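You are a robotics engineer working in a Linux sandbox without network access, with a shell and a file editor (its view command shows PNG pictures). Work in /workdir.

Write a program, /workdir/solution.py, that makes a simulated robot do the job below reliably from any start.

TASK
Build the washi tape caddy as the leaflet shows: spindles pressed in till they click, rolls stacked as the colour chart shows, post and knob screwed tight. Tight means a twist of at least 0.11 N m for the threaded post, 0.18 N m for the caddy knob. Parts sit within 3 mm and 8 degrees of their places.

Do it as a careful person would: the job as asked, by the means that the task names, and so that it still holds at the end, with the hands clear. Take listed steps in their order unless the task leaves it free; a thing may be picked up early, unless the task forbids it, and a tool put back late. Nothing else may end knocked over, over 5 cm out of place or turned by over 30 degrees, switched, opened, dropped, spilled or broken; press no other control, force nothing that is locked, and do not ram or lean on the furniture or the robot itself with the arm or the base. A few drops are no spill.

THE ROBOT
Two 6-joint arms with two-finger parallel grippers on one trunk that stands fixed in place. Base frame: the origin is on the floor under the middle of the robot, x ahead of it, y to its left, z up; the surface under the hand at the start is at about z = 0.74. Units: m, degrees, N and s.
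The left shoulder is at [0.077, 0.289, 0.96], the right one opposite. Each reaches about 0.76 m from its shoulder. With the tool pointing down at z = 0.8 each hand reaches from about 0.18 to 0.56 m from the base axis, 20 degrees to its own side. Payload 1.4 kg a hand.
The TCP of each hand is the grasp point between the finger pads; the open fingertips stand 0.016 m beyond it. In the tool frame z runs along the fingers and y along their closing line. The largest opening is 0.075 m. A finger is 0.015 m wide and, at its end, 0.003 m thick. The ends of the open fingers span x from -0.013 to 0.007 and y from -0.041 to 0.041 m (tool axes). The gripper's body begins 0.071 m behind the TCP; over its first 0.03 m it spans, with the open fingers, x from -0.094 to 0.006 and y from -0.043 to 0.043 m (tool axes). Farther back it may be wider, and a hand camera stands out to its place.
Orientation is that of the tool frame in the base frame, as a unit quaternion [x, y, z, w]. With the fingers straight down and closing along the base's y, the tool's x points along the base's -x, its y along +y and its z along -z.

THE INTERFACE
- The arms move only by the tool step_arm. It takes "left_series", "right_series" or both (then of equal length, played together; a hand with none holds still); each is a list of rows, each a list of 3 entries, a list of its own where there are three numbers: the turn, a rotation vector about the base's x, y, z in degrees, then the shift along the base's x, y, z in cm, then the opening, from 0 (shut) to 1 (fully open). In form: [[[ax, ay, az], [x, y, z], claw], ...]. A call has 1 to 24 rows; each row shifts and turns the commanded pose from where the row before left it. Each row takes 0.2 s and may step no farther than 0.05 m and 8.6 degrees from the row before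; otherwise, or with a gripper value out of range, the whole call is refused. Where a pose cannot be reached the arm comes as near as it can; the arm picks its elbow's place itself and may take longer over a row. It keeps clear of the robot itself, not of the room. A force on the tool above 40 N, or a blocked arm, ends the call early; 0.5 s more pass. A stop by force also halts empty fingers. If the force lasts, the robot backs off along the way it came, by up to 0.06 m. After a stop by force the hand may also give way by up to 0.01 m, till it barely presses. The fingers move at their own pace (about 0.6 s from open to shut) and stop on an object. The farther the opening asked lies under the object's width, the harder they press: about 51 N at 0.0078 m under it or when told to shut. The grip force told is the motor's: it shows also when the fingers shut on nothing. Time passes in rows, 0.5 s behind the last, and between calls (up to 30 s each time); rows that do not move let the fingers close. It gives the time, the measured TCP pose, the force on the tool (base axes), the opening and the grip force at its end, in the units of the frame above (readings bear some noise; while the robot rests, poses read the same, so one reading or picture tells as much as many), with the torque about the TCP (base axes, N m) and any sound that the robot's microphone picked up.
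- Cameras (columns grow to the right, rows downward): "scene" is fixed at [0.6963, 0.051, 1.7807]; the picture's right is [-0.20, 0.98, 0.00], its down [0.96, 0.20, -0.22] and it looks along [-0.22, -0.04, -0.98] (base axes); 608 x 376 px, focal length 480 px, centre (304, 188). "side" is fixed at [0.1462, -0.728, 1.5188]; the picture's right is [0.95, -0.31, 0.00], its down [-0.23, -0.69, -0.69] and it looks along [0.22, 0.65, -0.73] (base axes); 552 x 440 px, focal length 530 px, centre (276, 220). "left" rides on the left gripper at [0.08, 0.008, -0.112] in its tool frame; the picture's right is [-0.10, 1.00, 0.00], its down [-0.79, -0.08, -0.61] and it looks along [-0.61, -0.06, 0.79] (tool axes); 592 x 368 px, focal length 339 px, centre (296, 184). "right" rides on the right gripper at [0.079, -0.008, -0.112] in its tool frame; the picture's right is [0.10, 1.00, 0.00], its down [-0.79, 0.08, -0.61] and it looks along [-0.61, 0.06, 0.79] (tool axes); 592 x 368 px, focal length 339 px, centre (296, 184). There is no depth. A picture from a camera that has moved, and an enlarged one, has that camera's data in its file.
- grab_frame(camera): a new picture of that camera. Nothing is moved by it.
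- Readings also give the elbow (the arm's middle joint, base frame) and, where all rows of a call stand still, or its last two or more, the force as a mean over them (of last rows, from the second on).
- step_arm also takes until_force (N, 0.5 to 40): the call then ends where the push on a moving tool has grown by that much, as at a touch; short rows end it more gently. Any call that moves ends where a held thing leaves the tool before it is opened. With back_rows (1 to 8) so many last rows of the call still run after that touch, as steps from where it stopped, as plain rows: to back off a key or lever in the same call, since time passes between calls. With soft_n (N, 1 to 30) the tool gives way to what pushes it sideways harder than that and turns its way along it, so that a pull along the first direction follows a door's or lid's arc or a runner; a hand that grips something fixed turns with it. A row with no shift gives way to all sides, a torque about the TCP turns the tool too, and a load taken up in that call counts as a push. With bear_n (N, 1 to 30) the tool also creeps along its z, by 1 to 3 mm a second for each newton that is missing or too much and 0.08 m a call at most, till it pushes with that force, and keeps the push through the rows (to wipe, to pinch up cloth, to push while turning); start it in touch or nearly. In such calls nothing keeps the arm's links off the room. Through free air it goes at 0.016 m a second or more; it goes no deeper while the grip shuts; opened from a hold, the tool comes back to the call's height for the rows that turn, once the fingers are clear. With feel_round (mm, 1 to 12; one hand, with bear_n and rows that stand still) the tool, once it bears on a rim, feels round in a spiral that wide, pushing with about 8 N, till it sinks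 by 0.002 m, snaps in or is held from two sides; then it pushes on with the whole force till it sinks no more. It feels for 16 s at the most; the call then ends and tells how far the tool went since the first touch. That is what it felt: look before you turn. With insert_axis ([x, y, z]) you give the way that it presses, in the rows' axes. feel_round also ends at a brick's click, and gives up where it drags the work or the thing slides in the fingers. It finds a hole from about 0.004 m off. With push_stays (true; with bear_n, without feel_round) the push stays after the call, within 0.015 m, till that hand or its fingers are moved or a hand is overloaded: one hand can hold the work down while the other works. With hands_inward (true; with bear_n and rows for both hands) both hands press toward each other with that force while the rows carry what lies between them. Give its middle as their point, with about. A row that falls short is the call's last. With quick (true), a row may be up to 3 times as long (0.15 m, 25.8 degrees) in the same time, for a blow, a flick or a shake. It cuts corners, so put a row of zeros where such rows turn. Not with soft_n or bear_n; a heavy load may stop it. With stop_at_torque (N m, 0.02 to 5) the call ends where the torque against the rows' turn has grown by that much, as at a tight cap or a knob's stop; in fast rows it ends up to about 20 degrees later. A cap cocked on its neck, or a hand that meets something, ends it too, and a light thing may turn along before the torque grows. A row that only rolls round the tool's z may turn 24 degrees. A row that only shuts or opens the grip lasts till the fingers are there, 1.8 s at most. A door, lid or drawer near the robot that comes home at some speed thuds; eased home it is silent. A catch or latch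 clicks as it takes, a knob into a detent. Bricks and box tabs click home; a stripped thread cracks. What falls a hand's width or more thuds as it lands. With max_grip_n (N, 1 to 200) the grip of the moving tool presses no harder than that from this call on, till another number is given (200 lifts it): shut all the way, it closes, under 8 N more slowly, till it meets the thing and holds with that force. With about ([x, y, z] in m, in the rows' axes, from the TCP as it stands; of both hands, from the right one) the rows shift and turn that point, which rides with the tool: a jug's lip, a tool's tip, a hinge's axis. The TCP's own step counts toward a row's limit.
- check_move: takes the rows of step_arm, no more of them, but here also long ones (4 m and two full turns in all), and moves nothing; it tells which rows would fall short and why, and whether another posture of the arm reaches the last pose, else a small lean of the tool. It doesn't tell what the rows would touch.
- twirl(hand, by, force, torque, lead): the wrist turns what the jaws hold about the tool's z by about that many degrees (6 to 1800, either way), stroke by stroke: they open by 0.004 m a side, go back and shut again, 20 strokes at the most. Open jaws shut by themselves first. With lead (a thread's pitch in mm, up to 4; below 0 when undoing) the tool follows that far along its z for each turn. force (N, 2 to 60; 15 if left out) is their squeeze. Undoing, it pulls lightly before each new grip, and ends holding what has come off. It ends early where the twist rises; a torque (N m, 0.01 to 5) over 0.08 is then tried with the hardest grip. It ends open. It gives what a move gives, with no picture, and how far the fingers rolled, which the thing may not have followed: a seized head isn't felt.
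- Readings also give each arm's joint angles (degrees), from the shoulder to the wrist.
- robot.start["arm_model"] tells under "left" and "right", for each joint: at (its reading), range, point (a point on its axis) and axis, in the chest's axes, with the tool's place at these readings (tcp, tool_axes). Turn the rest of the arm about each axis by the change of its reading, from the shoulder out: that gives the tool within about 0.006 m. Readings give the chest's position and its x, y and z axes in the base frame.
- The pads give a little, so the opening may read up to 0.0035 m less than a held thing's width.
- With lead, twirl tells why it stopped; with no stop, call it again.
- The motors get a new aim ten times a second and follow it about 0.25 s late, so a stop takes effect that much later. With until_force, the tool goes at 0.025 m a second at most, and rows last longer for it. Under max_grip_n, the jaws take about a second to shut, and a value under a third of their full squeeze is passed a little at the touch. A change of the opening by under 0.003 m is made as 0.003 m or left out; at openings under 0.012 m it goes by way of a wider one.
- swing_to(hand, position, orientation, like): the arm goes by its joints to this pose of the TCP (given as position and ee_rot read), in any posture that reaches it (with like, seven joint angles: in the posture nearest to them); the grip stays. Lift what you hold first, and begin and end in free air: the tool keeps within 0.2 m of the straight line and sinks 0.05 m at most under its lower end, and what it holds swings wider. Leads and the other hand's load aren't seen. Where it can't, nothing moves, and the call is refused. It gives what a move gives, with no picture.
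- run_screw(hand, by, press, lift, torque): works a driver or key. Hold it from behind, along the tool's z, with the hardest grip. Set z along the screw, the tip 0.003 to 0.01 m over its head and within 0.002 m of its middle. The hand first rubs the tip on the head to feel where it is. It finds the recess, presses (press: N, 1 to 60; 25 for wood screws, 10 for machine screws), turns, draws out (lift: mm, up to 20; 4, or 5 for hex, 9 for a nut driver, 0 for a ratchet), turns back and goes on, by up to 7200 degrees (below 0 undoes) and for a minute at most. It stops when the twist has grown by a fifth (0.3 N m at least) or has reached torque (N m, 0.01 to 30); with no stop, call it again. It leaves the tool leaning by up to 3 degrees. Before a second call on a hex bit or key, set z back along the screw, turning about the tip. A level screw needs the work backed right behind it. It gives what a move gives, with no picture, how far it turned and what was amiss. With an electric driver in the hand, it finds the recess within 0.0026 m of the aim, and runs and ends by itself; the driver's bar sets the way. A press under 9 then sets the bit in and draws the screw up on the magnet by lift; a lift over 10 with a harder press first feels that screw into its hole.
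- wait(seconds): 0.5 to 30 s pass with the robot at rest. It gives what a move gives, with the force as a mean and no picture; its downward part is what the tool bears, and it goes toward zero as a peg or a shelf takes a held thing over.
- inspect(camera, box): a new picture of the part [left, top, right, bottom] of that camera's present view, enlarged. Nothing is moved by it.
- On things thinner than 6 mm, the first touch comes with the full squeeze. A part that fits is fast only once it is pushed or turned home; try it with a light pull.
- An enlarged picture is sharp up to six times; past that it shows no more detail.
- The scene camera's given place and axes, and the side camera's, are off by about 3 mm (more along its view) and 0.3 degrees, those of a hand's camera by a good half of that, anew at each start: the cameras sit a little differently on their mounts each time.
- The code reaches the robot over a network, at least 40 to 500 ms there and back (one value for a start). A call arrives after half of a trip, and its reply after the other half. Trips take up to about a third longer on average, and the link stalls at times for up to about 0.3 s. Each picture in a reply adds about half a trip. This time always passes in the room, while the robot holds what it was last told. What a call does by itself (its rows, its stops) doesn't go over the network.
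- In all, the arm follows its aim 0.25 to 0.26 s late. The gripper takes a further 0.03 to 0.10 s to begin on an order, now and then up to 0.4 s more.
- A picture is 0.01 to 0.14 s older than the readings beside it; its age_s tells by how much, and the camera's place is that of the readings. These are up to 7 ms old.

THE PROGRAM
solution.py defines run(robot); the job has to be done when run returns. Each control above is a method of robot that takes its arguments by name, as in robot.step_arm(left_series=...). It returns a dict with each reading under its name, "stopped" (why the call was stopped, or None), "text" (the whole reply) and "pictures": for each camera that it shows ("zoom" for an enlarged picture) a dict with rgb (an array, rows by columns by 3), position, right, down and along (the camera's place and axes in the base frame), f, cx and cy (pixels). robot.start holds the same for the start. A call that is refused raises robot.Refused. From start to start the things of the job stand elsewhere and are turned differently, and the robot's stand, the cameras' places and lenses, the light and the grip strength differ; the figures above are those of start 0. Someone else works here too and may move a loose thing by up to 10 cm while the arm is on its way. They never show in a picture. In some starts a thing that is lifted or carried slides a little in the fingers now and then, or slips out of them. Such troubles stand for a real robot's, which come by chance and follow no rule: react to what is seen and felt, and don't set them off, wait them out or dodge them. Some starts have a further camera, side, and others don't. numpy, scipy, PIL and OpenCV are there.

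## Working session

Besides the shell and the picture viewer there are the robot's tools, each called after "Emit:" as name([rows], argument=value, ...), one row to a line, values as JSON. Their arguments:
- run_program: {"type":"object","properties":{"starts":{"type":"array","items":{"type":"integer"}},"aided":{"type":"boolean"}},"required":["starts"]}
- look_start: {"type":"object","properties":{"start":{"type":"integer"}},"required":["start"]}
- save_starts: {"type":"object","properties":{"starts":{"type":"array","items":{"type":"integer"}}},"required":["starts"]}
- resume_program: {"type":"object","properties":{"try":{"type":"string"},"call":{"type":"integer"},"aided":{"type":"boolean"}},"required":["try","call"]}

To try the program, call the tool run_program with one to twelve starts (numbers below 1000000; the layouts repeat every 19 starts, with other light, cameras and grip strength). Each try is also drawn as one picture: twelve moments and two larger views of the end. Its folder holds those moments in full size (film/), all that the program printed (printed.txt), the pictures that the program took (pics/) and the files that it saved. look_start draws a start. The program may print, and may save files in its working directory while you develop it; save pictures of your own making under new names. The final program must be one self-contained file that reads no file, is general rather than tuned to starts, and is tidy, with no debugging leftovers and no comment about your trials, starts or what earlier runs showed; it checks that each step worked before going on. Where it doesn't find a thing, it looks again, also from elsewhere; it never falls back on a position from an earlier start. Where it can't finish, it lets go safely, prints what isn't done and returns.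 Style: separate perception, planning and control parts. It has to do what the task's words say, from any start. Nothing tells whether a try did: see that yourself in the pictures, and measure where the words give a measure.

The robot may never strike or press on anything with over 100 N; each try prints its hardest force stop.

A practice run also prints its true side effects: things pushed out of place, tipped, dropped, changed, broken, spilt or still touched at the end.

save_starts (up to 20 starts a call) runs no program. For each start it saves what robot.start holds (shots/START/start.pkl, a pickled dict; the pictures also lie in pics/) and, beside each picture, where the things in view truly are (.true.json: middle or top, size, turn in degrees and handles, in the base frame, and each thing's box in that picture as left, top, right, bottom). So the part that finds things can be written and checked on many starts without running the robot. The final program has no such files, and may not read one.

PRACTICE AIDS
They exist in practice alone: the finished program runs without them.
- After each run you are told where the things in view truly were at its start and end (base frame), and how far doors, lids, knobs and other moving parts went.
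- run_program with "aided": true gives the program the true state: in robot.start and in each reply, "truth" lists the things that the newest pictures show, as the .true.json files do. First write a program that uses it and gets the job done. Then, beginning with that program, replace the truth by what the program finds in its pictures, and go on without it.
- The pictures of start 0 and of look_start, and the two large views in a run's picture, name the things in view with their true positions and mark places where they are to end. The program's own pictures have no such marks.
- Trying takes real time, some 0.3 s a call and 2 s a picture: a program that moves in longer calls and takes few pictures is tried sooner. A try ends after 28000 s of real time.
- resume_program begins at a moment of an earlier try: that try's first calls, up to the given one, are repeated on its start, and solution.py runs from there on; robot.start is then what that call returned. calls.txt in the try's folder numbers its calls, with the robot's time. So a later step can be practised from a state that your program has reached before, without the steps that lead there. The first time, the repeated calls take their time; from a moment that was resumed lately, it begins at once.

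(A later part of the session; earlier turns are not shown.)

View /workdir/tmp/m0.png

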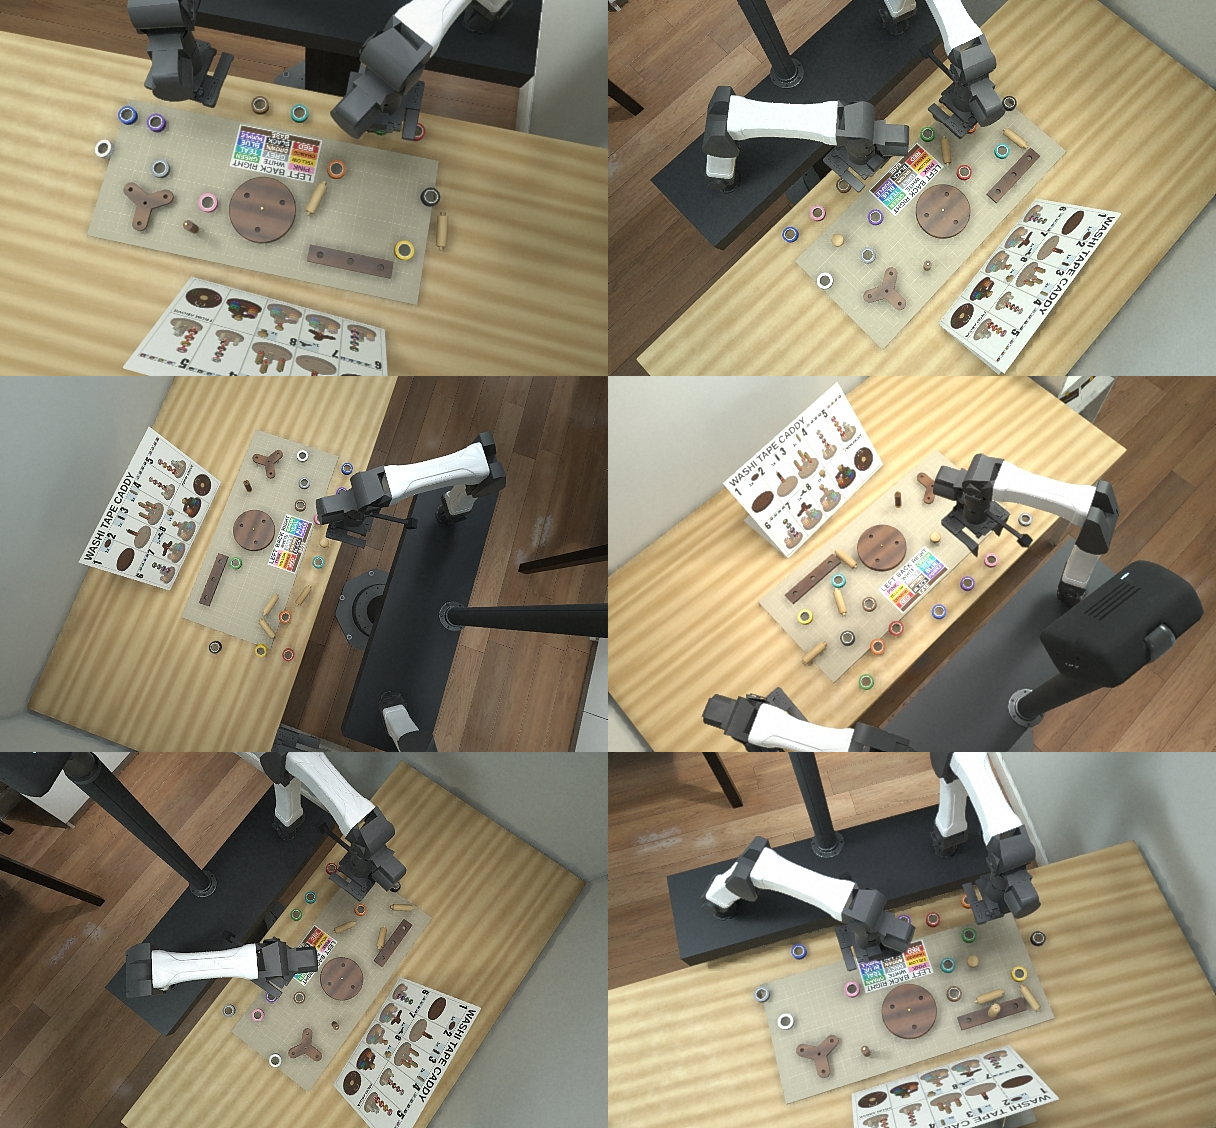

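View /workdir/tmp/m6.png

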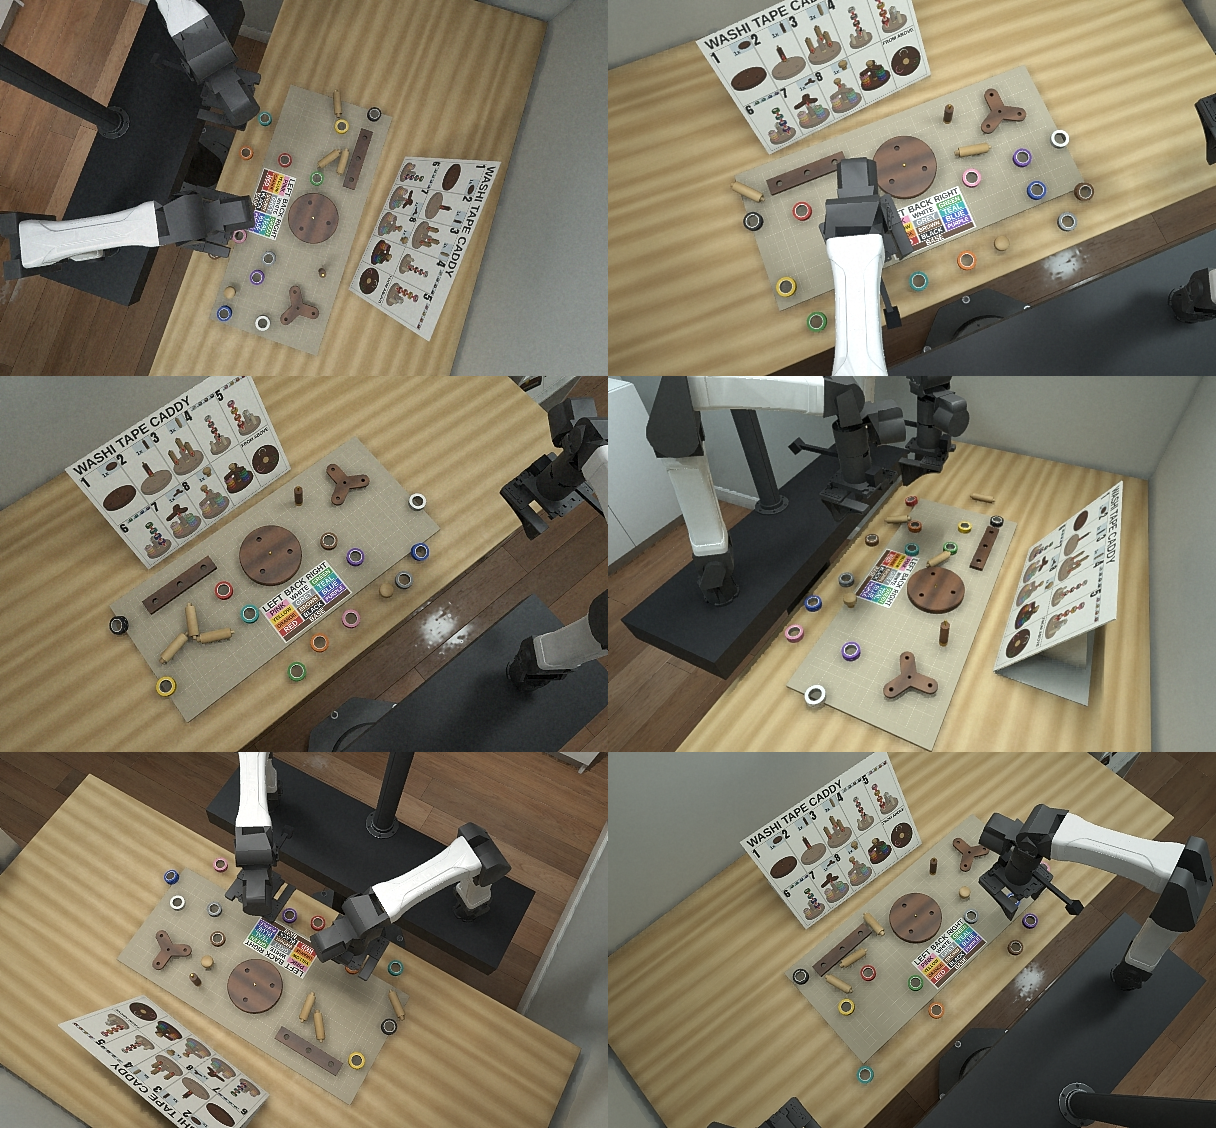

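View /workdir/tmp/m12.png

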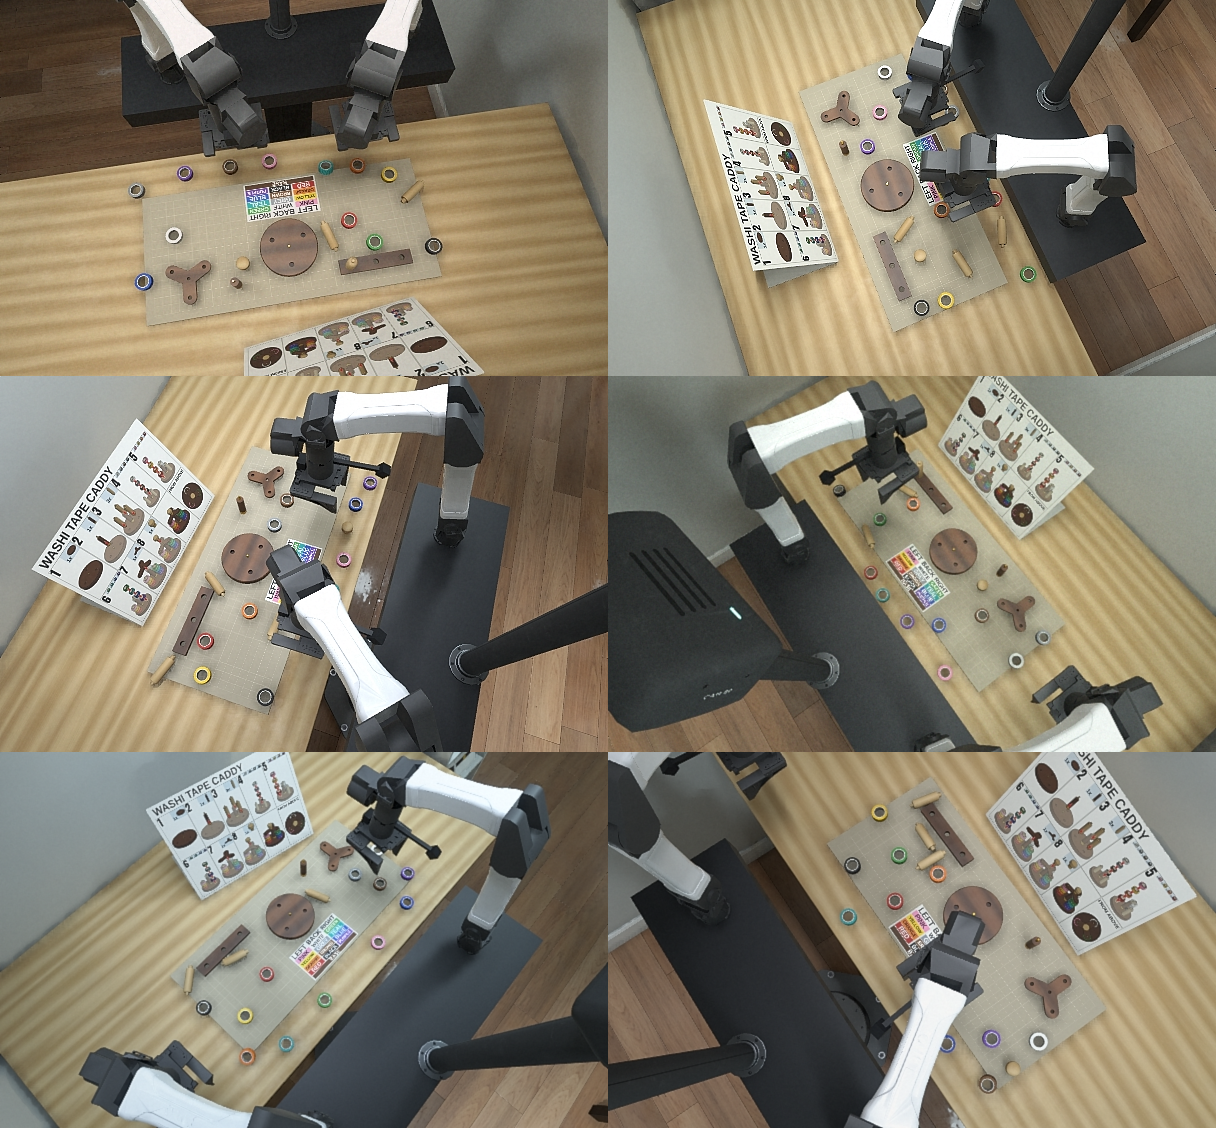

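```bash
cd /workdir; cat > solution.py <<'E'
import numpy as np
from PIL import Image
def proj(p,P):
    d=np.array(P)-p['position']
    z=d@p['along']
    return p['cx']+p['f']*(d@p['right'])/z,p['cy']+p['f']*(d@p['down'])/z
def run(robot):
    print([m for m in dir(robot)])
    print(robot.start.keys())
    for t in robot.start.get('truth',[]): print(t)
    p=robot.start['pictures']['scene']
    for box in [(100,380-376,340,200),(100,30,220,130),(180,0,300,100),(100,90,220,190),(200,40,320,140),(140,0,260,100)]:
        try:
            r=robot.inspect(camera='scene',box=list(box))
            print(r['text'],{k:(v if k!='rgb' else v.shape) for k,v in r['pictures']['zoom'].items()})
        except robot.Refused as e: print('ref',e)
E
python3 - <<'E'
import json,glob
for i in range(19):
    d={}
    for f in glob.glob(f'shots/{i}/pics/*.true.json'):
        for t in json.load(open(f))['things']:
            d[(t['name'],tuple(t['centre']))]=t
    print('start',i)
    for k in sorted(d):
        t=d[k]
        if 'roll' in t['name'] and t['tilt']==0: continue
        print('  ',{a:b for a,b in t.items() if a!='box'})
E
```

```text
start 0
   {'name': 'spindle', 'centre': [0.492, 0.038, 0.761], 'size': [0.023, 0.023, 0.084], 'yaw': -104.0, 'tilt': 90, 'foot_top_z': [0.744, 0.777]}
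   {'name': 'spindle', 'centre': [0.506, 0.318, 0.751], 'size': [0.023, 0.023, 0.084], 'yaw': 95.0, 'tilt': 90, 'foot_top_z': [0.738, 0.765]}
   {'name': 'threaded post', 'centre': [0.61, -0.205, 0.79], 'size': [0.02, 0.02, 0.082], 'yaw': 90.0, 'tilt': 0, 'foot_top_z': [0.749, 0.831]}
   {'name': 'three-armed plate', 'centre': [0.589, -0.32, 0.761], 'size': [0.11, 0.1, 0.008], 'yaw': -90.0, 'tilt': 0, 'foot_top_z': [0.757, 0.765]}
   {'name': 'white washi roll', 'centre': [0.477, -0.446, 0.752], 'size': [0.04, 0.038, 0.015], 'yaw': 140.0, 'tilt': 15, 'foot_top_z': [0.738, 0.767]}
start 1
   {'name': 'spindle', 'centre': [0.315, 0.248, 0.76], 'size': [0.023, 0.023, 0.084], 'yaw': -60.0, 'tilt': 90, 'foot_top_z': [0.749, 0.772]}
   {'name': 'spindle', 'centre': [0.495, 0.316, 0.76], 'size': [0.023, 0.023, 0.084], 'yaw': -87.0, 'tilt': 90, 'foot_top_z': [0.749, 0.772]}
   {'name': 'threaded post', 'centre': [0.56, -0.105, 0.79], 'size': [0.02, 0.02, 0.082], 'yaw': 90.0, 'tilt': 0, 'foot_top_z': [0.749, 0.831]}
   {'name': 'three-armed plate', 'centre': [0.539, -0.22, 0.761], 'size': [0.11, 0.1, 0.008], 'yaw': -90.0, 'tilt': 0, 'foot_top_z': [0.757, 0.765]}
start 2
   {'name': 'orange washi roll', 'centre': [0.44, 0.173, 0.753], 'size': [0.04, 0.038, 0.015], 'yaw': 159.0, 'tilt': 19, 'foot_top_z': [0.738, 0.769]}
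   {'name': 'pink washi roll', 'centre': [0.441, -0.185, 0.754], 'size': [0.04, 0.038, 0.015], 'yaw': -129.0, 'tilt': 20, 'foot_top_z': [0.737, 0.77]}
   {'name': 'spindle', 'centre': [0.481, 0.229, 0.76], 'size': [0.023, 0.023, 0.084], 'yaw': 120.0, 'tilt': 90, 'foot_top_z': [0.749, 0.772]}
   {'name': 'spindle', 'centre': [0.498, 0.15, 0.76], 'size': [0.023, 0.023, 0.084], 'yaw': -38.0, 'tilt': 90, 'foot_top_z': [0.749, 0.772]}
   {'name': 'threaded post', 'centre': [0.71, -0.205, 0.79], 'size': [0.02, 0.02, 0.082], 'yaw': 90.0, 'tilt': 0, 'foot_top_z': [0.749, 0.831]}
   {'name': 'three-armed plate', 'centre': [0.689, -0.32, 0.761], 'size': [0.11, 0.1, 0.008], 'yaw': -90.0, 'tilt': 0, 'foot_top_z': [0.757, 0.765]}
   {'name': 'yellow washi roll', 'centre': [0.477, 0.301, 0.753], 'size': [0.04, 0.038, 0.015], 'yaw': 76.0, 'tilt': 18, 'foot_top_z': [0.739, 0.768]}
start 3
   {'name': 'orange washi roll', 'centre': [0.338, 0.139, 0.753], 'size': [0.04, 0.038, 0.015], 'yaw': 171.0, 'tilt': 17, 'foot_top_z': [0.739, 0.767]}
   {'name': 'red washi roll', 'centre': [0.339, 0.068, 0.753], 'size': [0.04, 0.038, 0.015], 'yaw': 77.0, 'tilt': 18, 'foot_top_z': [0.739, 0.768]}
   {'name': 'spindle', 'centre': [0.444, 0.273, 0.76], 'size': [0.023, 0.023, 0.084], 'yaw': -6.0, 'tilt': 90, 'foot_top_z': [0.749, 0.772]}
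   {'name': 'spindle', 'centre': [0.501, 0.128, 0.76], 'size': [0.023, 0.023, 0.084], 'yaw': -115.0, 'tilt': 90, 'foot_top_z': [0.749, 0.772]}
   {'name': 'threaded post', 'centre': [0.61, -0.205, 0.79], 'size': [0.02, 0.02, 0.082], 'yaw': 90.0, 'tilt': 0, 'foot_top_z': [0.749, 0.831]}
   {'name': 'three-armed plate', 'centre': [0.589, -0.32, 0.761], 'size': [0.11, 0.1, 0.008], 'yaw': -90.0, 'tilt': 0, 'foot_top_z': [0.757, 0.765]}
   {'name': 'white washi roll', 'centre': [0.5, -0.441, 0.753], 'size': [0.04, 0.038, 0.015], 'yaw': -166.0, 'tilt': 18, 'foot_top_z': [0.739, 0.768]}
start 4
   {'name': 'black washi roll', 'centre': [0.45, 0.403, 0.753], 'size': [0.04, 0.038, 0.015], 'yaw': 90.0, 'tilt': 17, 'foot_top_z': [0.74, 0.766]}
   {'name': 'spindle', 'centre': [0.395, 0.177, 0.76], 'size': [0.023, 0.023, 0.084], 'yaw': -84.0, 'tilt': 90, 'foot_top_z': [0.749, 0.772]}
   {'name': 'spindle', 'centre': [0.515, 0.353, 0.76], 'size': [0.023, 0.023, 0.084], 'yaw': 19.0, 'tilt': 90, 'foot_top_z': [0.749, 0.772]}
   {'name': 'threaded post', 'centre': [0.56, -0.105, 0.79], 'size': [0.02, 0.02, 0.082], 'yaw': 90.0, 'tilt': 0, 'foot_top_z': [0.749, 0.831]}
   {'name': 'three-armed plate', 'centre': [0.539, -0.22, 0.761], 'size': [0.11, 0.1, 0.008], 'yaw': -90.0, 'tilt': 0, 'foot_top_z': [0.757, 0.765]}
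   {'name': 'yellow washi roll', 'centre': [0.312, 0.399, 0.754], 'size': [0.04, 0.038, 0.015], 'yaw': -125.0, 'tilt': 19, 'foot_top_z': [0.738, 0.77]}
start 5
   {'name': 'spindle', 'centre': [0.502, 0.394, 0.76], 'size': [0.023, 0.023, 0.084], 'yaw': 10.0, 'tilt': 90, 'foot_top_z': [0.749, 0.772]}
   {'name': 'spindle', 'centre': [0.51, 0.285, 0.793], 'size': [0.023, 0.023, 0.084], 'yaw': 90.0, 'tilt': 0, 'foot_top_z': [0.751, 0.835]}
   {'name': 'threaded post', 'centre': [0.51, -0.055, 0.79], 'size': [0.02, 0.02, 0.082], 'yaw': 90.0, 'tilt': 0, 'foot_top_z': [0.749, 0.831]}
   {'name': 'three-armed plate', 'centre': [0.489, -0.17, 0.761], 'size': [0.11, 0.1, 0.008], 'yaw': -90.0, 'tilt': 0, 'foot_top_z': [0.757, 0.765]}
start 6
   {'name': 'spindle', 'centre': [0.502, 0.274, 0.76], 'size': [0.023, 0.023, 0.084], 'yaw': -158.0, 'tilt': 90, 'foot_top_z': [0.749, 0.772]}
   {'name': 'spindle', 'centre': [0.571, 0.111, 0.76], 'size': [0.023, 0.023, 0.084], 'yaw': 2.0, 'tilt': 90, 'foot_top_z': [0.749, 0.772]}
   {'name': 'threaded post', 'centre': [0.61, -0.205, 0.79], 'size': [0.02, 0.02, 0.082], 'yaw': 90.0, 'tilt': 0, 'foot_top_z': [0.749, 0.831]}
   {'name': 'three-armed plate', 'centre': [0.589, -0.32, 0.761], 'size': [0.11, 0.1, 0.008], 'yaw': -90.0, 'tilt': 0, 'foot_top_z': [0.757, 0.765]}
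start 7
   {'name': 'brown washi roll', 'centre': [0.338, -0.266, 0.753], 'size': [0.04, 0.038, 0.015], 'yaw': -9.0, 'tilt': 17, 'foot_top_z': [0.739, 0.767]}
   {'name': 'spindle', 'centre': [0.309, 0.279, 0.751], 'size': [0.023, 0.023, 0.084], 'yaw': -33.0, 'tilt': 90, 'foot_top_z': [0.74, 0.763]}
   {'name': 'spindle', 'centre': [0.617, 0.42, 0.76], 'size': [0.023, 0.023, 0.084], 'yaw': -136.0, 'tilt': 90, 'foot_top_z': [0.749, 0.772]}
   {'name': 'threaded post', 'centre': [0.61, -0.055, 0.79], 'size': [0.02, 0.02, 0.082], 'yaw': 90.0, 'tilt': 0, 'foot_top_z': [0.749, 0.831]}
   {'name': 'three-armed plate', 'centre': [0.589, -0.17, 0.761], 'size': [0.11, 0.1, 0.008], 'yaw': -90.0, 'tilt': 0, 'foot_top_z': [0.757, 0.765]}
start 8
   {'name': 'black washi roll', 'centre': [0.665, 0.294, 0.755], 'size': [0.04, 0.038, 0.015], 'yaw': -124.0, 'tilt': 25, 'foot_top_z': [0.737, 0.774]}
   {'name': 'blue washi roll', 'centre': [0.386, -0.35, 0.753], 'size': [0.04, 0.038, 0.015], 'yaw': -99.0, 'tilt': 16, 'foot_top_z': [0.739, 0.766]}
   {'name': 'spindle', 'centre': [0.547, 0.223, 0.76], 'size': [0.023, 0.023, 0.084], 'yaw': -2.0, 'tilt': 90, 'foot_top_z': [0.749, 0.772]}
   {'name': 'spindle', 'centre': [0.571, 0.16, 0.76], 'size': [0.023, 0.023, 0.084], 'yaw': -133.0, 'tilt': 90, 'foot_top_z': [0.749, 0.772]}
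   {'name': 'threaded post', 'centre': [0.66, -0.205, 0.79], 'size': [0.02, 0.02, 0.082], 'yaw': 90.0, 'tilt': 0, 'foot_top_z': [0.749, 0.831]}
   {'name': 'three-armed plate', 'centre': [0.639, -0.32, 0.761], 'size': [0.11, 0.1, 0.008], 'yaw': -90.0, 'tilt': 0, 'foot_top_z': [0.757, 0.765]}
start 9
   {'name': 'red washi roll', 'centre': [0.231, 0.308, 0.752], 'size': [0.04, 0.038, 0.015], 'yaw': -88.0, 'tilt': 14, 'foot_top_z': [0.74, 0.764]}
   {'name': 'spindle', 'centre': [0.234, 0.198, 0.757], 'size': [0.023, 0.023, 0.084], 'yaw': 142.0, 'tilt': 101, 'foot_top_z': [0.735, 0.779]}
   {'name': 'spindle', 'centre': [0.436, 0.419, 0.752], 'size': [0.023, 0.023, 0.084], 'yaw': 93.0, 'tilt': 90, 'foot_top_z': [0.736, 0.768]}
   {'name': 'threaded post', 'centre': [0.51, -0.155, 0.79], 'size': [0.02, 0.02, 0.082], 'yaw': 90.0, 'tilt': 0, 'foot_top_z': [0.749, 0.831]}
   {'name': 'three-armed plate', 'centre': [0.489, -0.27, 0.761], 'size': [0.11, 0.1, 0.008], 'yaw': -90.0, 'tilt': 0, 'foot_top_z': [0.757, 0.765]}
start 10
   {'name': 'blue washi roll', 'centre': [0.348, -0.443, 0.753], 'size': [0.04, 0.038, 0.015], 'yaw': -100.0, 'tilt': 17, 'foot_top_z': [0.739, 0.767]}
   {'name': 'spindle', 'centre': [0.342, 0.269, 0.76], 'size': [0.023, 0.023, 0.084], 'yaw': 5.0, 'tilt': 90, 'foot_top_z': [0.749, 0.772]}
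   {'name': 'spindle', 'centre': [0.468, 0.076, 0.76], 'size': [0.023, 0.023, 0.084], 'yaw': -17.0, 'tilt': 90, 'foot_top_z': [0.749, 0.772]}
   {'name': 'threaded post', 'centre': [0.56, -0.205, 0.79], 'size': [0.02, 0.02, 0.082], 'yaw': 90.0, 'tilt': 0, 'foot_top_z': [0.749, 0.831]}
   {'name': 'three-armed plate', 'centre': [0.539, -0.32, 0.761], 'size': [0.11, 0.1, 0.008], 'yaw': -90.0, 'tilt': 0, 'foot_top_z': [0.757, 0.765]}
start 11
   {'name': 'pink washi roll', 'centre': [0.401, -0.439, 0.754], 'size': [0.04, 0.038, 0.015], 'yaw': -161.0, 'tilt': 19, 'foot_top_z': [0.738, 0.769]}
   {'name': 'spindle', 'centre': [0.543, 0.203, 0.76], 'size': [0.023, 0.023, 0.084], 'yaw': -82.0, 'tilt': 90, 'foot_top_z': [0.749, 0.772]}
   {'name': 'spindle', 'centre': [0.605, 0.026, 0.76], 'size': [0.023, 0.023, 0.084], 'yaw': -23.0, 'tilt': 90, 'foot_top_z': [0.749, 0.772]}
   {'name': 'threaded post', 'centre': [0.61, -0.205, 0.79], 'size': [0.02, 0.02, 0.082], 'yaw': 90.0, 'tilt': 0, 'foot_top_z': [0.749, 0.831]}
   {'name': 'three-armed plate', 'centre': [0.589, -0.32, 0.761], 'size': [0.11, 0.1, 0.008], 'yaw': -90.0, 'tilt': 0, 'foot_top_z': [0.757, 0.765]}
   {'name': 'white washi roll', 'centre': [0.518, -0.44, 0.753], 'size': [0.04, 0.038, 0.015], 'yaw': 159.0, 'tilt': 18, 'foot_top_z': [0.738, 0.769]}
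start 12
   {'name': 'spindle', 'centre': [0.449, 0.27, 0.76], 'size': [0.023, 0.023, 0.084], 'yaw': 33.0, 'tilt': 90, 'foot_top_z': [0.749, 0.772]}
   {'name': 'spindle', 'centre': [0.529, 0.034, 0.76], 'size': [0.023, 0.023, 0.084], 'yaw': -75.0, 'tilt': 90, 'foot_top_z': [0.749, 0.772]}
   {'name': 'teal washi roll', 'centre': [0.343, 0.059, 0.754], 'size': [0.04, 0.038, 0.015], 'yaw': -22.0, 'tilt': 22, 'foot_top_z': [0.738, 0.771]}
   {'name': 'threaded post', 'centre': [0.61, -0.205, 0.79], 'size': [0.02, 0.02, 0.082], 'yaw': 90.0, 'tilt': 0, 'foot_top_z': [0.749, 0.831]}
   {'name': 'three-armed plate', 'centre': [0.589, -0.32, 0.761], 'size': [0.11, 0.1, 0.008], 'yaw': -90.0, 'tilt': 0, 'foot_top_z': [0.757, 0.765]}
start 13
   {'name': 'blue washi roll', 'centre': [0.244, -0.248, 0.755], 'size': [0.04, 0.038, 0.015], 'yaw': 24.0, 'tilt': 23, 'foot_top_z': [0.737, 0.772]}
   {'name': 'spindle', 'centre': [0.208, 0.264, 0.751], 'size': [0.023, 0.023, 0.084], 'yaw': 67.0, 'tilt': 90, 'foot_top_z': [0.74, 0.763]}
   {'name': 'spindle', 'centre': [0.34, 0.301, 0.76], 'size': [0.023, 0.023, 0.084], 'yaw': 36.0, 'tilt': 90, 'foot_top_z': [0.749, 0.772]}
   {'name': 'threaded post', 'centre': [0.51, -0.105, 0.79], 'size': [0.02, 0.02, 0.082], 'yaw': 90.0, 'tilt': 0, 'foot_top_z': [0.749, 0.831]}
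   {'name': 'three-armed plate', 'centre': [0.489, -0.22, 0.761], 'size': [0.11, 0.1, 0.008], 'yaw': -90.0, 'tilt': 0, 'foot_top_z': [0.757, 0.765]}
start 14
   {'name': 'spindle', 'centre': [0.404, 0.031, 0.76], 'size': [0.023, 0.023, 0.084], 'yaw': -4.0, 'tilt': 90, 'foot_top_z': [0.749, 0.772]}
   {'name': 'spindle', 'centre': [0.629, 0.224, 0.76], 'size': [0.023, 0.023, 0.084], 'yaw': -19.0, 'tilt': 90, 'foot_top_z': [0.749, 0.772]}
   {'name': 'threaded post', 'centre': [0.61, -0.255, 0.79], 'size': [0.02, 0.02, 0.082], 'yaw': 90.0, 'tilt': 0, 'foot_top_z': [0.749, 0.831]}
   {'name': 'three-armed plate', 'centre': [0.589, -0.37, 0.761], 'size': [0.11, 0.1, 0.008], 'yaw': -90.0, 'tilt': 0, 'foot_top_z': [0.757, 0.765]}
start 15
   {'name': 'black washi roll', 'centre': [0.272, 0.456, 0.752], 'size': [0.04, 0.038, 0.015], 'yaw': -107.0, 'tilt': 15, 'foot_top_z': [0.739, 0.766]}
   {'name': 'spindle', 'centre': [0.26, 0.271, 0.76], 'size': [0.023, 0.023, 0.084], 'yaw': 42.0, 'tilt': 90, 'foot_top_z': [0.749, 0.772]}
   {'name': 'spindle', 'centre': [0.51, 0.35, 0.793], 'size': [0.023, 0.023, 0.084], 'yaw': 90.0, 'tilt': 0, 'foot_top_z': [0.751, 0.835]}
   {'name': 'threaded post', 'centre': [0.51, -0.055, 0.79], 'size': [0.02, 0.02, 0.082], 'yaw': 90.0, 'tilt': 0, 'foot_top_z': [0.749, 0.831]}
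   {'name': 'three-armed plate', 'centre': [0.489, -0.17, 0.761], 'size': [0.11, 0.1, 0.008], 'yaw': -90.0, 'tilt': 0, 'foot_top_z': [0.757, 0.765]}
   {'name': 'yellow washi roll', 'centre': [0.45, 0.452, 0.753], 'size': [0.04, 0.038, 0.015], 'yaw': 130.0, 'tilt': 17, 'foot_top_z': [0.738, 0.769]}
start 16
   {'name': 'orange washi roll', 'centre': [0.303, 0.296, 0.753], 'size': [0.04, 0.038, 0.015], 'yaw': 45.0, 'tilt': 18, 'foot_top_z': [0.739, 0.768]}
   {'name': 'spindle', 'centre': [0.518, 0.13, 0.76], 'size': [0.023, 0.023, 0.084], 'yaw': 74.0, 'tilt': 90, 'foot_top_z': [0.749, 0.772]}
   {'name': 'spindle', 'centre': [0.565, 0.262, 0.76], 'size': [0.023, 0.023, 0.084], 'yaw': 164.0, 'tilt': 90, 'foot_top_z': [0.749, 0.772]}
   {'name': 'threaded post', 'centre': [0.56, -0.205, 0.79], 'size': [0.02, 0.02, 0.082], 'yaw': 90.0, 'tilt': 0, 'foot_top_z': [0.749, 0.831]}
   {'name': 'three-armed plate', 'centre': [0.539, -0.32, 0.761], 'size': [0.11, 0.1, 0.008], 'yaw': -90.0, 'tilt': 0, 'foot_top_z': [0.757, 0.765]}
start 17
   {'name': 'brown washi roll', 'centre': [0.338, -0.356, 0.753], 'size': [0.04, 0.038, 0.015], 'yaw': -62.0, 'tilt': 18, 'foot_top_z': [0.738, 0.768]}
   {'name': 'spindle', 'centre': [0.561, 0.21, 0.761], 'size': [0.023, 0.023, 0.084], 'yaw': -3.0, 'tilt': 90, 'foot_top_z': [0.745, 0.776]}
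   {'name': 'spindle', 'centre': [0.617, 0.289, 0.761], 'size': [0.023, 0.023, 0.084], 'yaw': -102.0, 'tilt': 90, 'foot_top_z': [0.746, 0.775]}
   {'name': 'threaded post', 'centre': [0.61, -0.155, 0.79], 'size': [0.02, 0.02, 0.082], 'yaw': 90.0, 'tilt': 0, 'foot_top_z': [0.749, 0.831]}
   {'name': 'three-armed plate', 'centre': [0.589, -0.27, 0.761], 'size': [0.11, 0.1, 0.008], 'yaw': -90.0, 'tilt': 0, 'foot_top_z': [0.757, 0.765]}
start 18
   {'name': 'grey washi roll', 'centre': [0.26, -0.44, 0.753], 'size': [0.04, 0.038, 0.015], 'yaw': 30.0, 'tilt': 19, 'foot_top_z': [0.737, 0.769]}
   {'name': 'spindle', 'centre': [0.355, 0.275, 0.76], 'size': [0.023, 0.023, 0.084], 'yaw': -115.0, 'tilt': 90, 'foot_top_z': [0.749, 0.772]}
   {'name': 'spindle', 'centre': [0.452, 0.066, 0.76], 'size': [0.023, 0.023, 0.084], 'yaw': -80.0, 'tilt': 90, 'foot_top_z': [0.749, 0.772]}
   {'name': 'threaded post', 'centre': [0.51, -0.205, 0.79], 'size': [0.02, 0.02, 0.082], 'yaw': 90.0, 'tilt': 0, 'foot_top_z': [0.749, 0.831]}
   {'name': 'three-armed plate', 'centre': [0.489, -0.32, 0.761], 'size': [0.11, 0.1, 0.008], 'yaw': -90.0, 'tilt': 0, 'foot_top_z': [0.757, 0.765]}
```

Emit:
run_program(starts=[7], aided=true)

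```text
start 7: the program ran to its end; ended at 1 s after 6 calls; force stops 0; side effects: none; picture: runs/002_start7/film.png
truly, at the start (base frame, m): black washi roll middle [0.551, 0.43, 0.756], turned -37.0 degrees; brown washi roll middle [0.338, -0.266, 0.753], turned -9.0 degrees; grey washi roll middle [0.292, -0.203, 0.747], turned 107.0 degrees; white washi roll middle [0.468, -0.269, 0.756], turned 101.0 degrees; red washi roll middle [0.532, 0.324, 0.756], turned 170.0 degrees; orange washi roll middle [0.298, 0.034, 0.747], turned -67.0 degrees; yellow washi roll middle [0.391, 0.408, 0.756], turned 174.0 degrees; pink washi roll middle [0.46, -0.048, 0.756], turned 119.0 degrees; purple washi roll middle [0.46, -0.172, 0.756], turned -89.0 degrees; blue washi roll middle [0.38, -0.169, 0.756], turned -8.0 degrees; teal washi roll middle [0.297, 0.146, 0.747], turned -132.0 degrees; green washi roll middle [0.301, 0.374, 0.747], turned 19.0 degrees; three-armed plate middle [0.589, -0.17, 0.761], turned -90.0 degrees; threaded post middle [0.61, -0.055, 0.79], turned 90.0 degrees; spindle middle [0.617, 0.42, 0.76], turned -136.0 degrees; spindle middle [0.309, 0.279, 0.751], turned -33.0 degrees
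truly, at the end (base frame, m): black washi roll middle [0.551, 0.43, 0.756], turned -37.0 degrees; brown washi roll middle [0.338, -0.266, 0.753], turned -9.0 degrees; grey washi roll middle [0.292, -0.203, 0.747], turned 107.0 degrees; white washi roll middle [0.468, -0.269, 0.756], turned 101.0 degrees; red washi roll middle [0.532, 0.324, 0.756], turned 170.0 degrees; orange washi roll middle [0.298, 0.034, 0.747], turned -67.0 degrees; yellow washi roll middle [0.391, 0.408, 0.756], turned 174.0 degrees; pink washi roll middle [0.46, -0.048, 0.756], turned 119.0 degrees; purple washi roll middle [0.46, -0.172, 0.756], turned -89.0 degrees; blue washi roll middle [0.38, -0.169, 0.756], turned -8.0 degrees; teal washi roll middle [0.297, 0.146, 0.747], turned -132.0 degrees; green washi roll middle [0.301, 0.374, 0.747], turned 19.0 degrees; three-armed plate middle [0.589, -0.17, 0.761], turned -90.0 degrees; threaded post middle [0.61, -0.055, 0.79], turned 90.0 degrees; spindle middle [0.617, 0.42, 0.76], turned -136.0 degrees; spindle middle [0.309, 0.279, 0.751], turned -33.0 degrees
, 'centre': [0.301, 0.374, 0.747], 'size': [0.04, 0.038, 0.015], 'yaw': 19.0, 'tilt': 0, 'foot_top_z': [0.74, 0.755]}
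{'name': 'three-armed plate', 'centre': [0.589, -0.17, 0.761], 'size': [0.11, 0.1, 0.008], 'yaw': -90.0, 'tilt': 0, 'foot_top_z': [0.757, 0.765]}
{'name': 'threaded post', 'centre': [0.61, -0.055, 0.79], 'size': [0.02, 0.02, 0.082], 'yaw': 90.0, 'tilt': 0, 'foot_top_z': [0.749, 0.831]}
{'name': 'spindle', 'centre': [0.617, 0.42, 0.76], 'size': [0.023, 0.023, 0.084], 'yaw': -136.0, 'tilt': 90, 'foot_top_z': [0.749, 0.772]}
{'name': 'spindle', 'centre': [0.309, 0.279, 0.751], 'size': [0.023, 0.023, 0.084], 'yaw': -33.0, 'tilt': 90, 'foot_top_z': [0.74, 0.763]}
1.92 times; it has an f, cx and cy of its own {'position': array([0.2374, 0.1811, 1.8225]), 'right': array([-0.3757, -0.9267,  0.    ]), 'down': array([-0.898 ,  0.364 , -0.2472]), 'along': array([ 0.2291, -0.0929, -0.969 ]), 'f': 954.0, 'cx': 465.1, 'cy': 353.0, 'age_s': 0.137, 'rgb': (376, 608, 3)}
3.76 times; it has an f, cx and cy of its own {'position': array([0.2374, 0.1811, 1.8225]), 'right': array([-0.3757, -0.9267,  0.    ]), 'down': array([-0.898 ,  0.364 , -0.2472]), 'along': array([ 0.2291, -0.0929, -0.969 ]), 'f': 1869.8, 'cx': 845.4, 'cy': 594.1, 'age_s': 0.114, 'rgb': (376, 608, 3)}
3.76 times; it has an f, cx and cy of its own {'position': array([0.2374, 0.1811, 1.8225]), 'right': array([-0.3757, -0.9267,  0.    ]), 'down': array([-0.898 ,  0.364 , -0.2472]), 'along': array([ 0.2291, -0.0929, -0.969 ]), 'f': 1869.8, 'cx': 544.6, 'cy': 706.9, 'age_s': 0.124, 'rgb': (376, 608, 3)}
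3.76 times; it has an f, cx and cy of its own {'position': array([0.2374, 0.1811, 1.8225]), 'right': array([-0.3757, -0.9267,  0.    ]), 'down': array([-0.898 ,  0.364 , -0.2472]), 'along': array([ 0.2291, -0.0929, -0.969 ]), 'f': 1869.8, 'cx': 845.4, 'cy': 368.5, 'age_s': 0.134, 'rgb': (376, 608, 3)}
3.76 times; it has an f, cx and cy of its own {'position': array([0.2374, 0.1811, 1.8225]), 'right': array([-0.3757, -0.9267,  0.    ]), 'down': array([-0.898 ,  0.364 , -0.2472]), 'along': array([ 0.2291, -0.0929, -0.969 ]), 'f': 1869.8, 'cx': 469.4, 'cy': 556.5, 'age_s': 0.121, 'rgb': (376, 608, 3)}
3.76 times; it has an f, cx and cy of its own {'position': array([0.2374, 0.1811, 1.8225]), 'right': array([-0.3757, -0.9267,  0.    ]), 'down': array([-0.898 ,  0.364 , -0.2472]), 'along': array([ 0.2291, -0.0929, -0.969 ]), 'f': 1869.8, 'cx': 695.0, 'cy': 706.9, 'age_s': 0.131, 'rgb': (376, 608, 3)}
```

```bash
cd /workdir; ls -R runs/002_start7; head -5 runs/002_start7/printed.txt; cat runs/002_start7/calls.txt
```

```text
runs/002_start7:
calls.txt
film
film.png
pics
printed.txt
solution.py

runs/002_start7/film:
00_0s.png
01_0s.png
02_0s.png
03_0s.png
04_0s.png
05_0s.png
06_1s.png
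07_1s.png
08_1s.png
09_1s.png
10_1s.png
11_1s.png

runs/002_start7/pics:
000_left.json
000_left.png
000_right.json
000_right.png
000_scene.json
000_scene.png
000_side.json
000_side.png
001_zoom.json
001_zoom.png
002_zoom.json
002_zoom.png
003_zoom.json
003_zoom.png
004_zoom.json
004_zoom.png
005_zoom.json
005_zoom.png
006_zoom.json
006_zoom.png
['Refused', '__class__', '__delattr__', '__dict__', '__dir__', '__doc__', '__eq__', '__firstlineno__', '__format__', '__ge__', '__getattr__', '__getattribute__', '__getstate__', '__gt__', '__hash__', '__init__', '__init_subclass__', '__le__', '__lt__', '__module__', '__ne__', '__new__', '__reduce__', '__reduce_ex__', '__repr__', '__setattr__', '__sizeof__', '__static_attributes__', '__str__', '__subclasshook__', '__weakref__', '_answer', '_n', 'start']
dict_keys(['stopped', 'text', 'time', 'left_position', 'left_ee_rot', 'left_wrist_force', 'left_torque', 'left_grip_width', 'left_grasp_force', 'left_joint angles', 'left_elbow', 'right_position', 'right_ee_rot', 'right_wrist_force', 'right_torque', 'right_grip_width', 'right_grasp_force', 'right_joint angles', 'right_elbow', 'chest position', 'chest axes', 'truth', 'pictures', 'arm_model'])
{'name': 'black washi roll', 'centre': [0.551, 0.43, 0.756], 'size': [0.04, 0.038, 0.015], 'yaw': -37.0, 'tilt': 0, 'foot_top_z': [0.749, 0.764]}
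{'name': 'brown washi roll', 'centre': [0.338, -0.266, 0.753], 'size': [0.04, 0.038, 0.015], 'yaw': -9.0, 'tilt': 17, 'foot_top_z': [0.739, 0.767]}
{'name': 'grey washi roll', 'centre': [0.292, -0.203, 0.747], 'size': [0.04, 0.038, 0.015], 'yaw': 107.0, 'tilt': 0, 'foot_top_z': [0.74, 0.755]}
1 0.1 s inspect
2 0.2 s inspect
3 0.3 s inspect
4 0.4 s inspect
5 0.5 s inspect
6 0.6 s inspect
```

View /workdir/runs/002_start7/film.png

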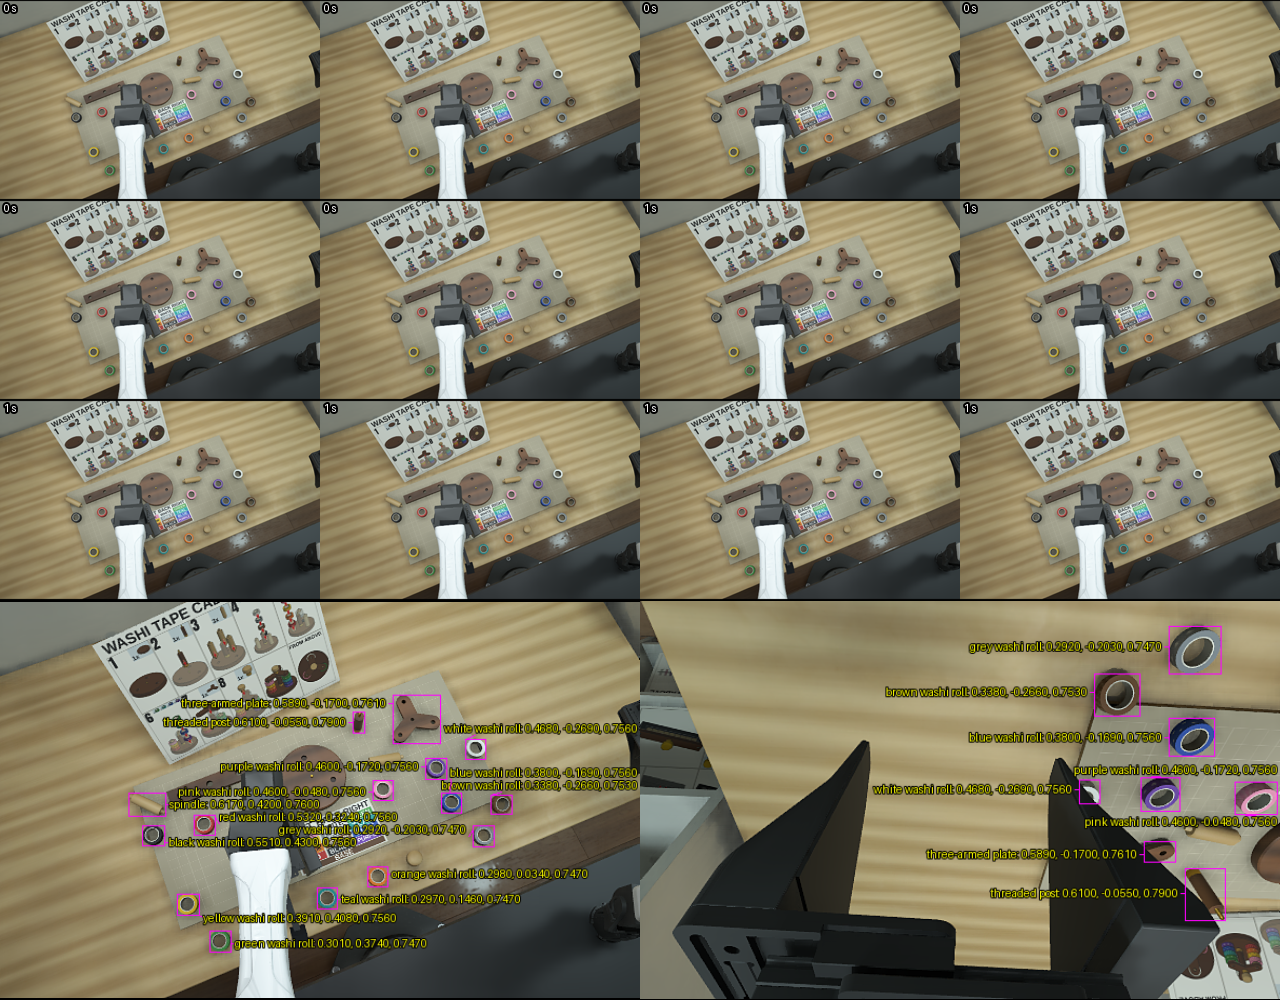

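```bash
cd /workdir; cat > solution.py <<'E'
import numpy as np
from PIL import Image
def run(robot):
    for box in [(60,0,295,195),(75,85,165,145),(120,55,210,115),(160,30,250,90),(190,0,280,60),(115,130,205,190),(160,100,250,160),(205,60,295,120),(255,180,360,270),(230,140,310,215),(280,85,380,135),(135,175,240,290),(370,185,440,235)]:
        r=robot.inspect(camera='scene',box=list(box))
E
```

```text
(no output)
```

Emit:
run_program(starts=[8])

```text
start 8: the program ran to its end; ended at 2 s after 13 calls; force stops 0; side effects: none; picture: runs/003_start8/film.png
truly, at the start (base frame, m): black washi roll middle [0.665, 0.294, 0.755], turned -124.0 degrees; brown washi roll middle [0.535, -0.198, 0.756], turned 149.0 degrees; grey washi roll middle [0.358, -0.277, 0.747], turned 175.0 degrees; white washi roll middle [0.484, -0.427, 0.756], turned -7.0 degrees; red washi roll middle [0.587, 0.064, 0.756], turned -165.0 degrees; orange washi roll middle [0.363, -0.035, 0.747], turned 7.0 degrees; yellow washi roll middle [0.488, 0.282, 0.756], turned -24.0 degrees; pink washi roll middle [0.362, -0.124, 0.747], turned 134.0 degrees; purple washi roll middle [0.467, -0.222, 0.756], turned -159.0 degrees; blue washi roll middle [0.386, -0.35, 0.753], turned -99.0 degrees; teal washi roll middle [0.507, 0.049, 0.756], turned 149.0 degrees; green washi roll middle [0.344, 0.042, 0.747], turned -49.0 degrees; three-armed plate middle [0.639, -0.32, 0.761], turned -90.0 degrees; threaded post middle [0.66, -0.205, 0.79], turned 90.0 degrees; spindle middle [0.547, 0.223, 0.76], turned -2.0 degrees; spindle middle [0.571, 0.16, 0.76], turned -133.0 degrees
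truly, at the end (base frame, m): black washi roll middle [0.665, 0.294, 0.755], turned -124.0 degrees; brown washi roll middle [0.535, -0.198, 0.756], turned 149.0 degrees; grey washi roll middle [0.358, -0.277, 0.747], turned 175.0 degrees; white washi roll middle [0.484, -0.427, 0.756], turned -7.0 degrees; red washi roll middle [0.587, 0.064, 0.756], turned -165.0 degrees; orange washi roll middle [0.363, -0.035, 0.747], turned 7.0 degrees; yellow washi roll middle [0.488, 0.282, 0.756], turned -24.0 degrees; pink washi roll middle [0.362, -0.124, 0.747], turned 134.0 degrees; purple washi roll middle [0.467, -0.222, 0.756], turned -159.0 degrees; blue washi roll middle [0.386, -0.35, 0.753], turned -99.0 degrees; teal washi roll middle [0.507, 0.049, 0.756], turned 149.0 degrees; green washi roll middle [0.344, 0.042, 0.747], turned -49.0 degrees; three-armed plate middle [0.639, -0.32, 0.761], turned -90.0 degrees; threaded post middle [0.66, -0.205, 0.79], turned 90.0 degrees; spindle middle [0.547, 0.223, 0.76], turned -2.0 degrees; spindle middle [0.571, 0.16, 0.76], turned -133.0 degrees
```

```bash
cd /workdir; cat > mont.py <<'E'
import sys
from PIL import Image
def mont(fs,out,cols=2,scale=1.0):
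    ims=[Image.open(f).convert('RGB') if isinstance(f,str) else Image.fromarray(f) for f in fs]
    if scale!=1: ims=[i.resize((int(i.width*scale),int(i.height*scale)),Image.LANCZOS) for i in ims]
    W=max(i.width for i in ims);H=max(i.height for i in ims)
    rows=(len(ims)+cols-1)//cols
    m=Image.new('RGB',(W*cols,H*rows))
    for j,i in enumerate(ims): m.paste(i,((j%cols)*W,(j//cols)*H))
    m.save(out)
if __name__=='__main__':
    mont(sys.argv[4:],sys.argv[1],int(sys.argv[2]),float(sys.argv[3]))
E
P=runs/003_start8/pics; python3 mont.py tmp/a.png 2 1 $P/00[2-7]_zoom.png;  python3 mont.py tmp/b.png 2 1 $P/00[89]_zoom.png $P/01[0-3]_zoom.png
```

```text
(no output)
```

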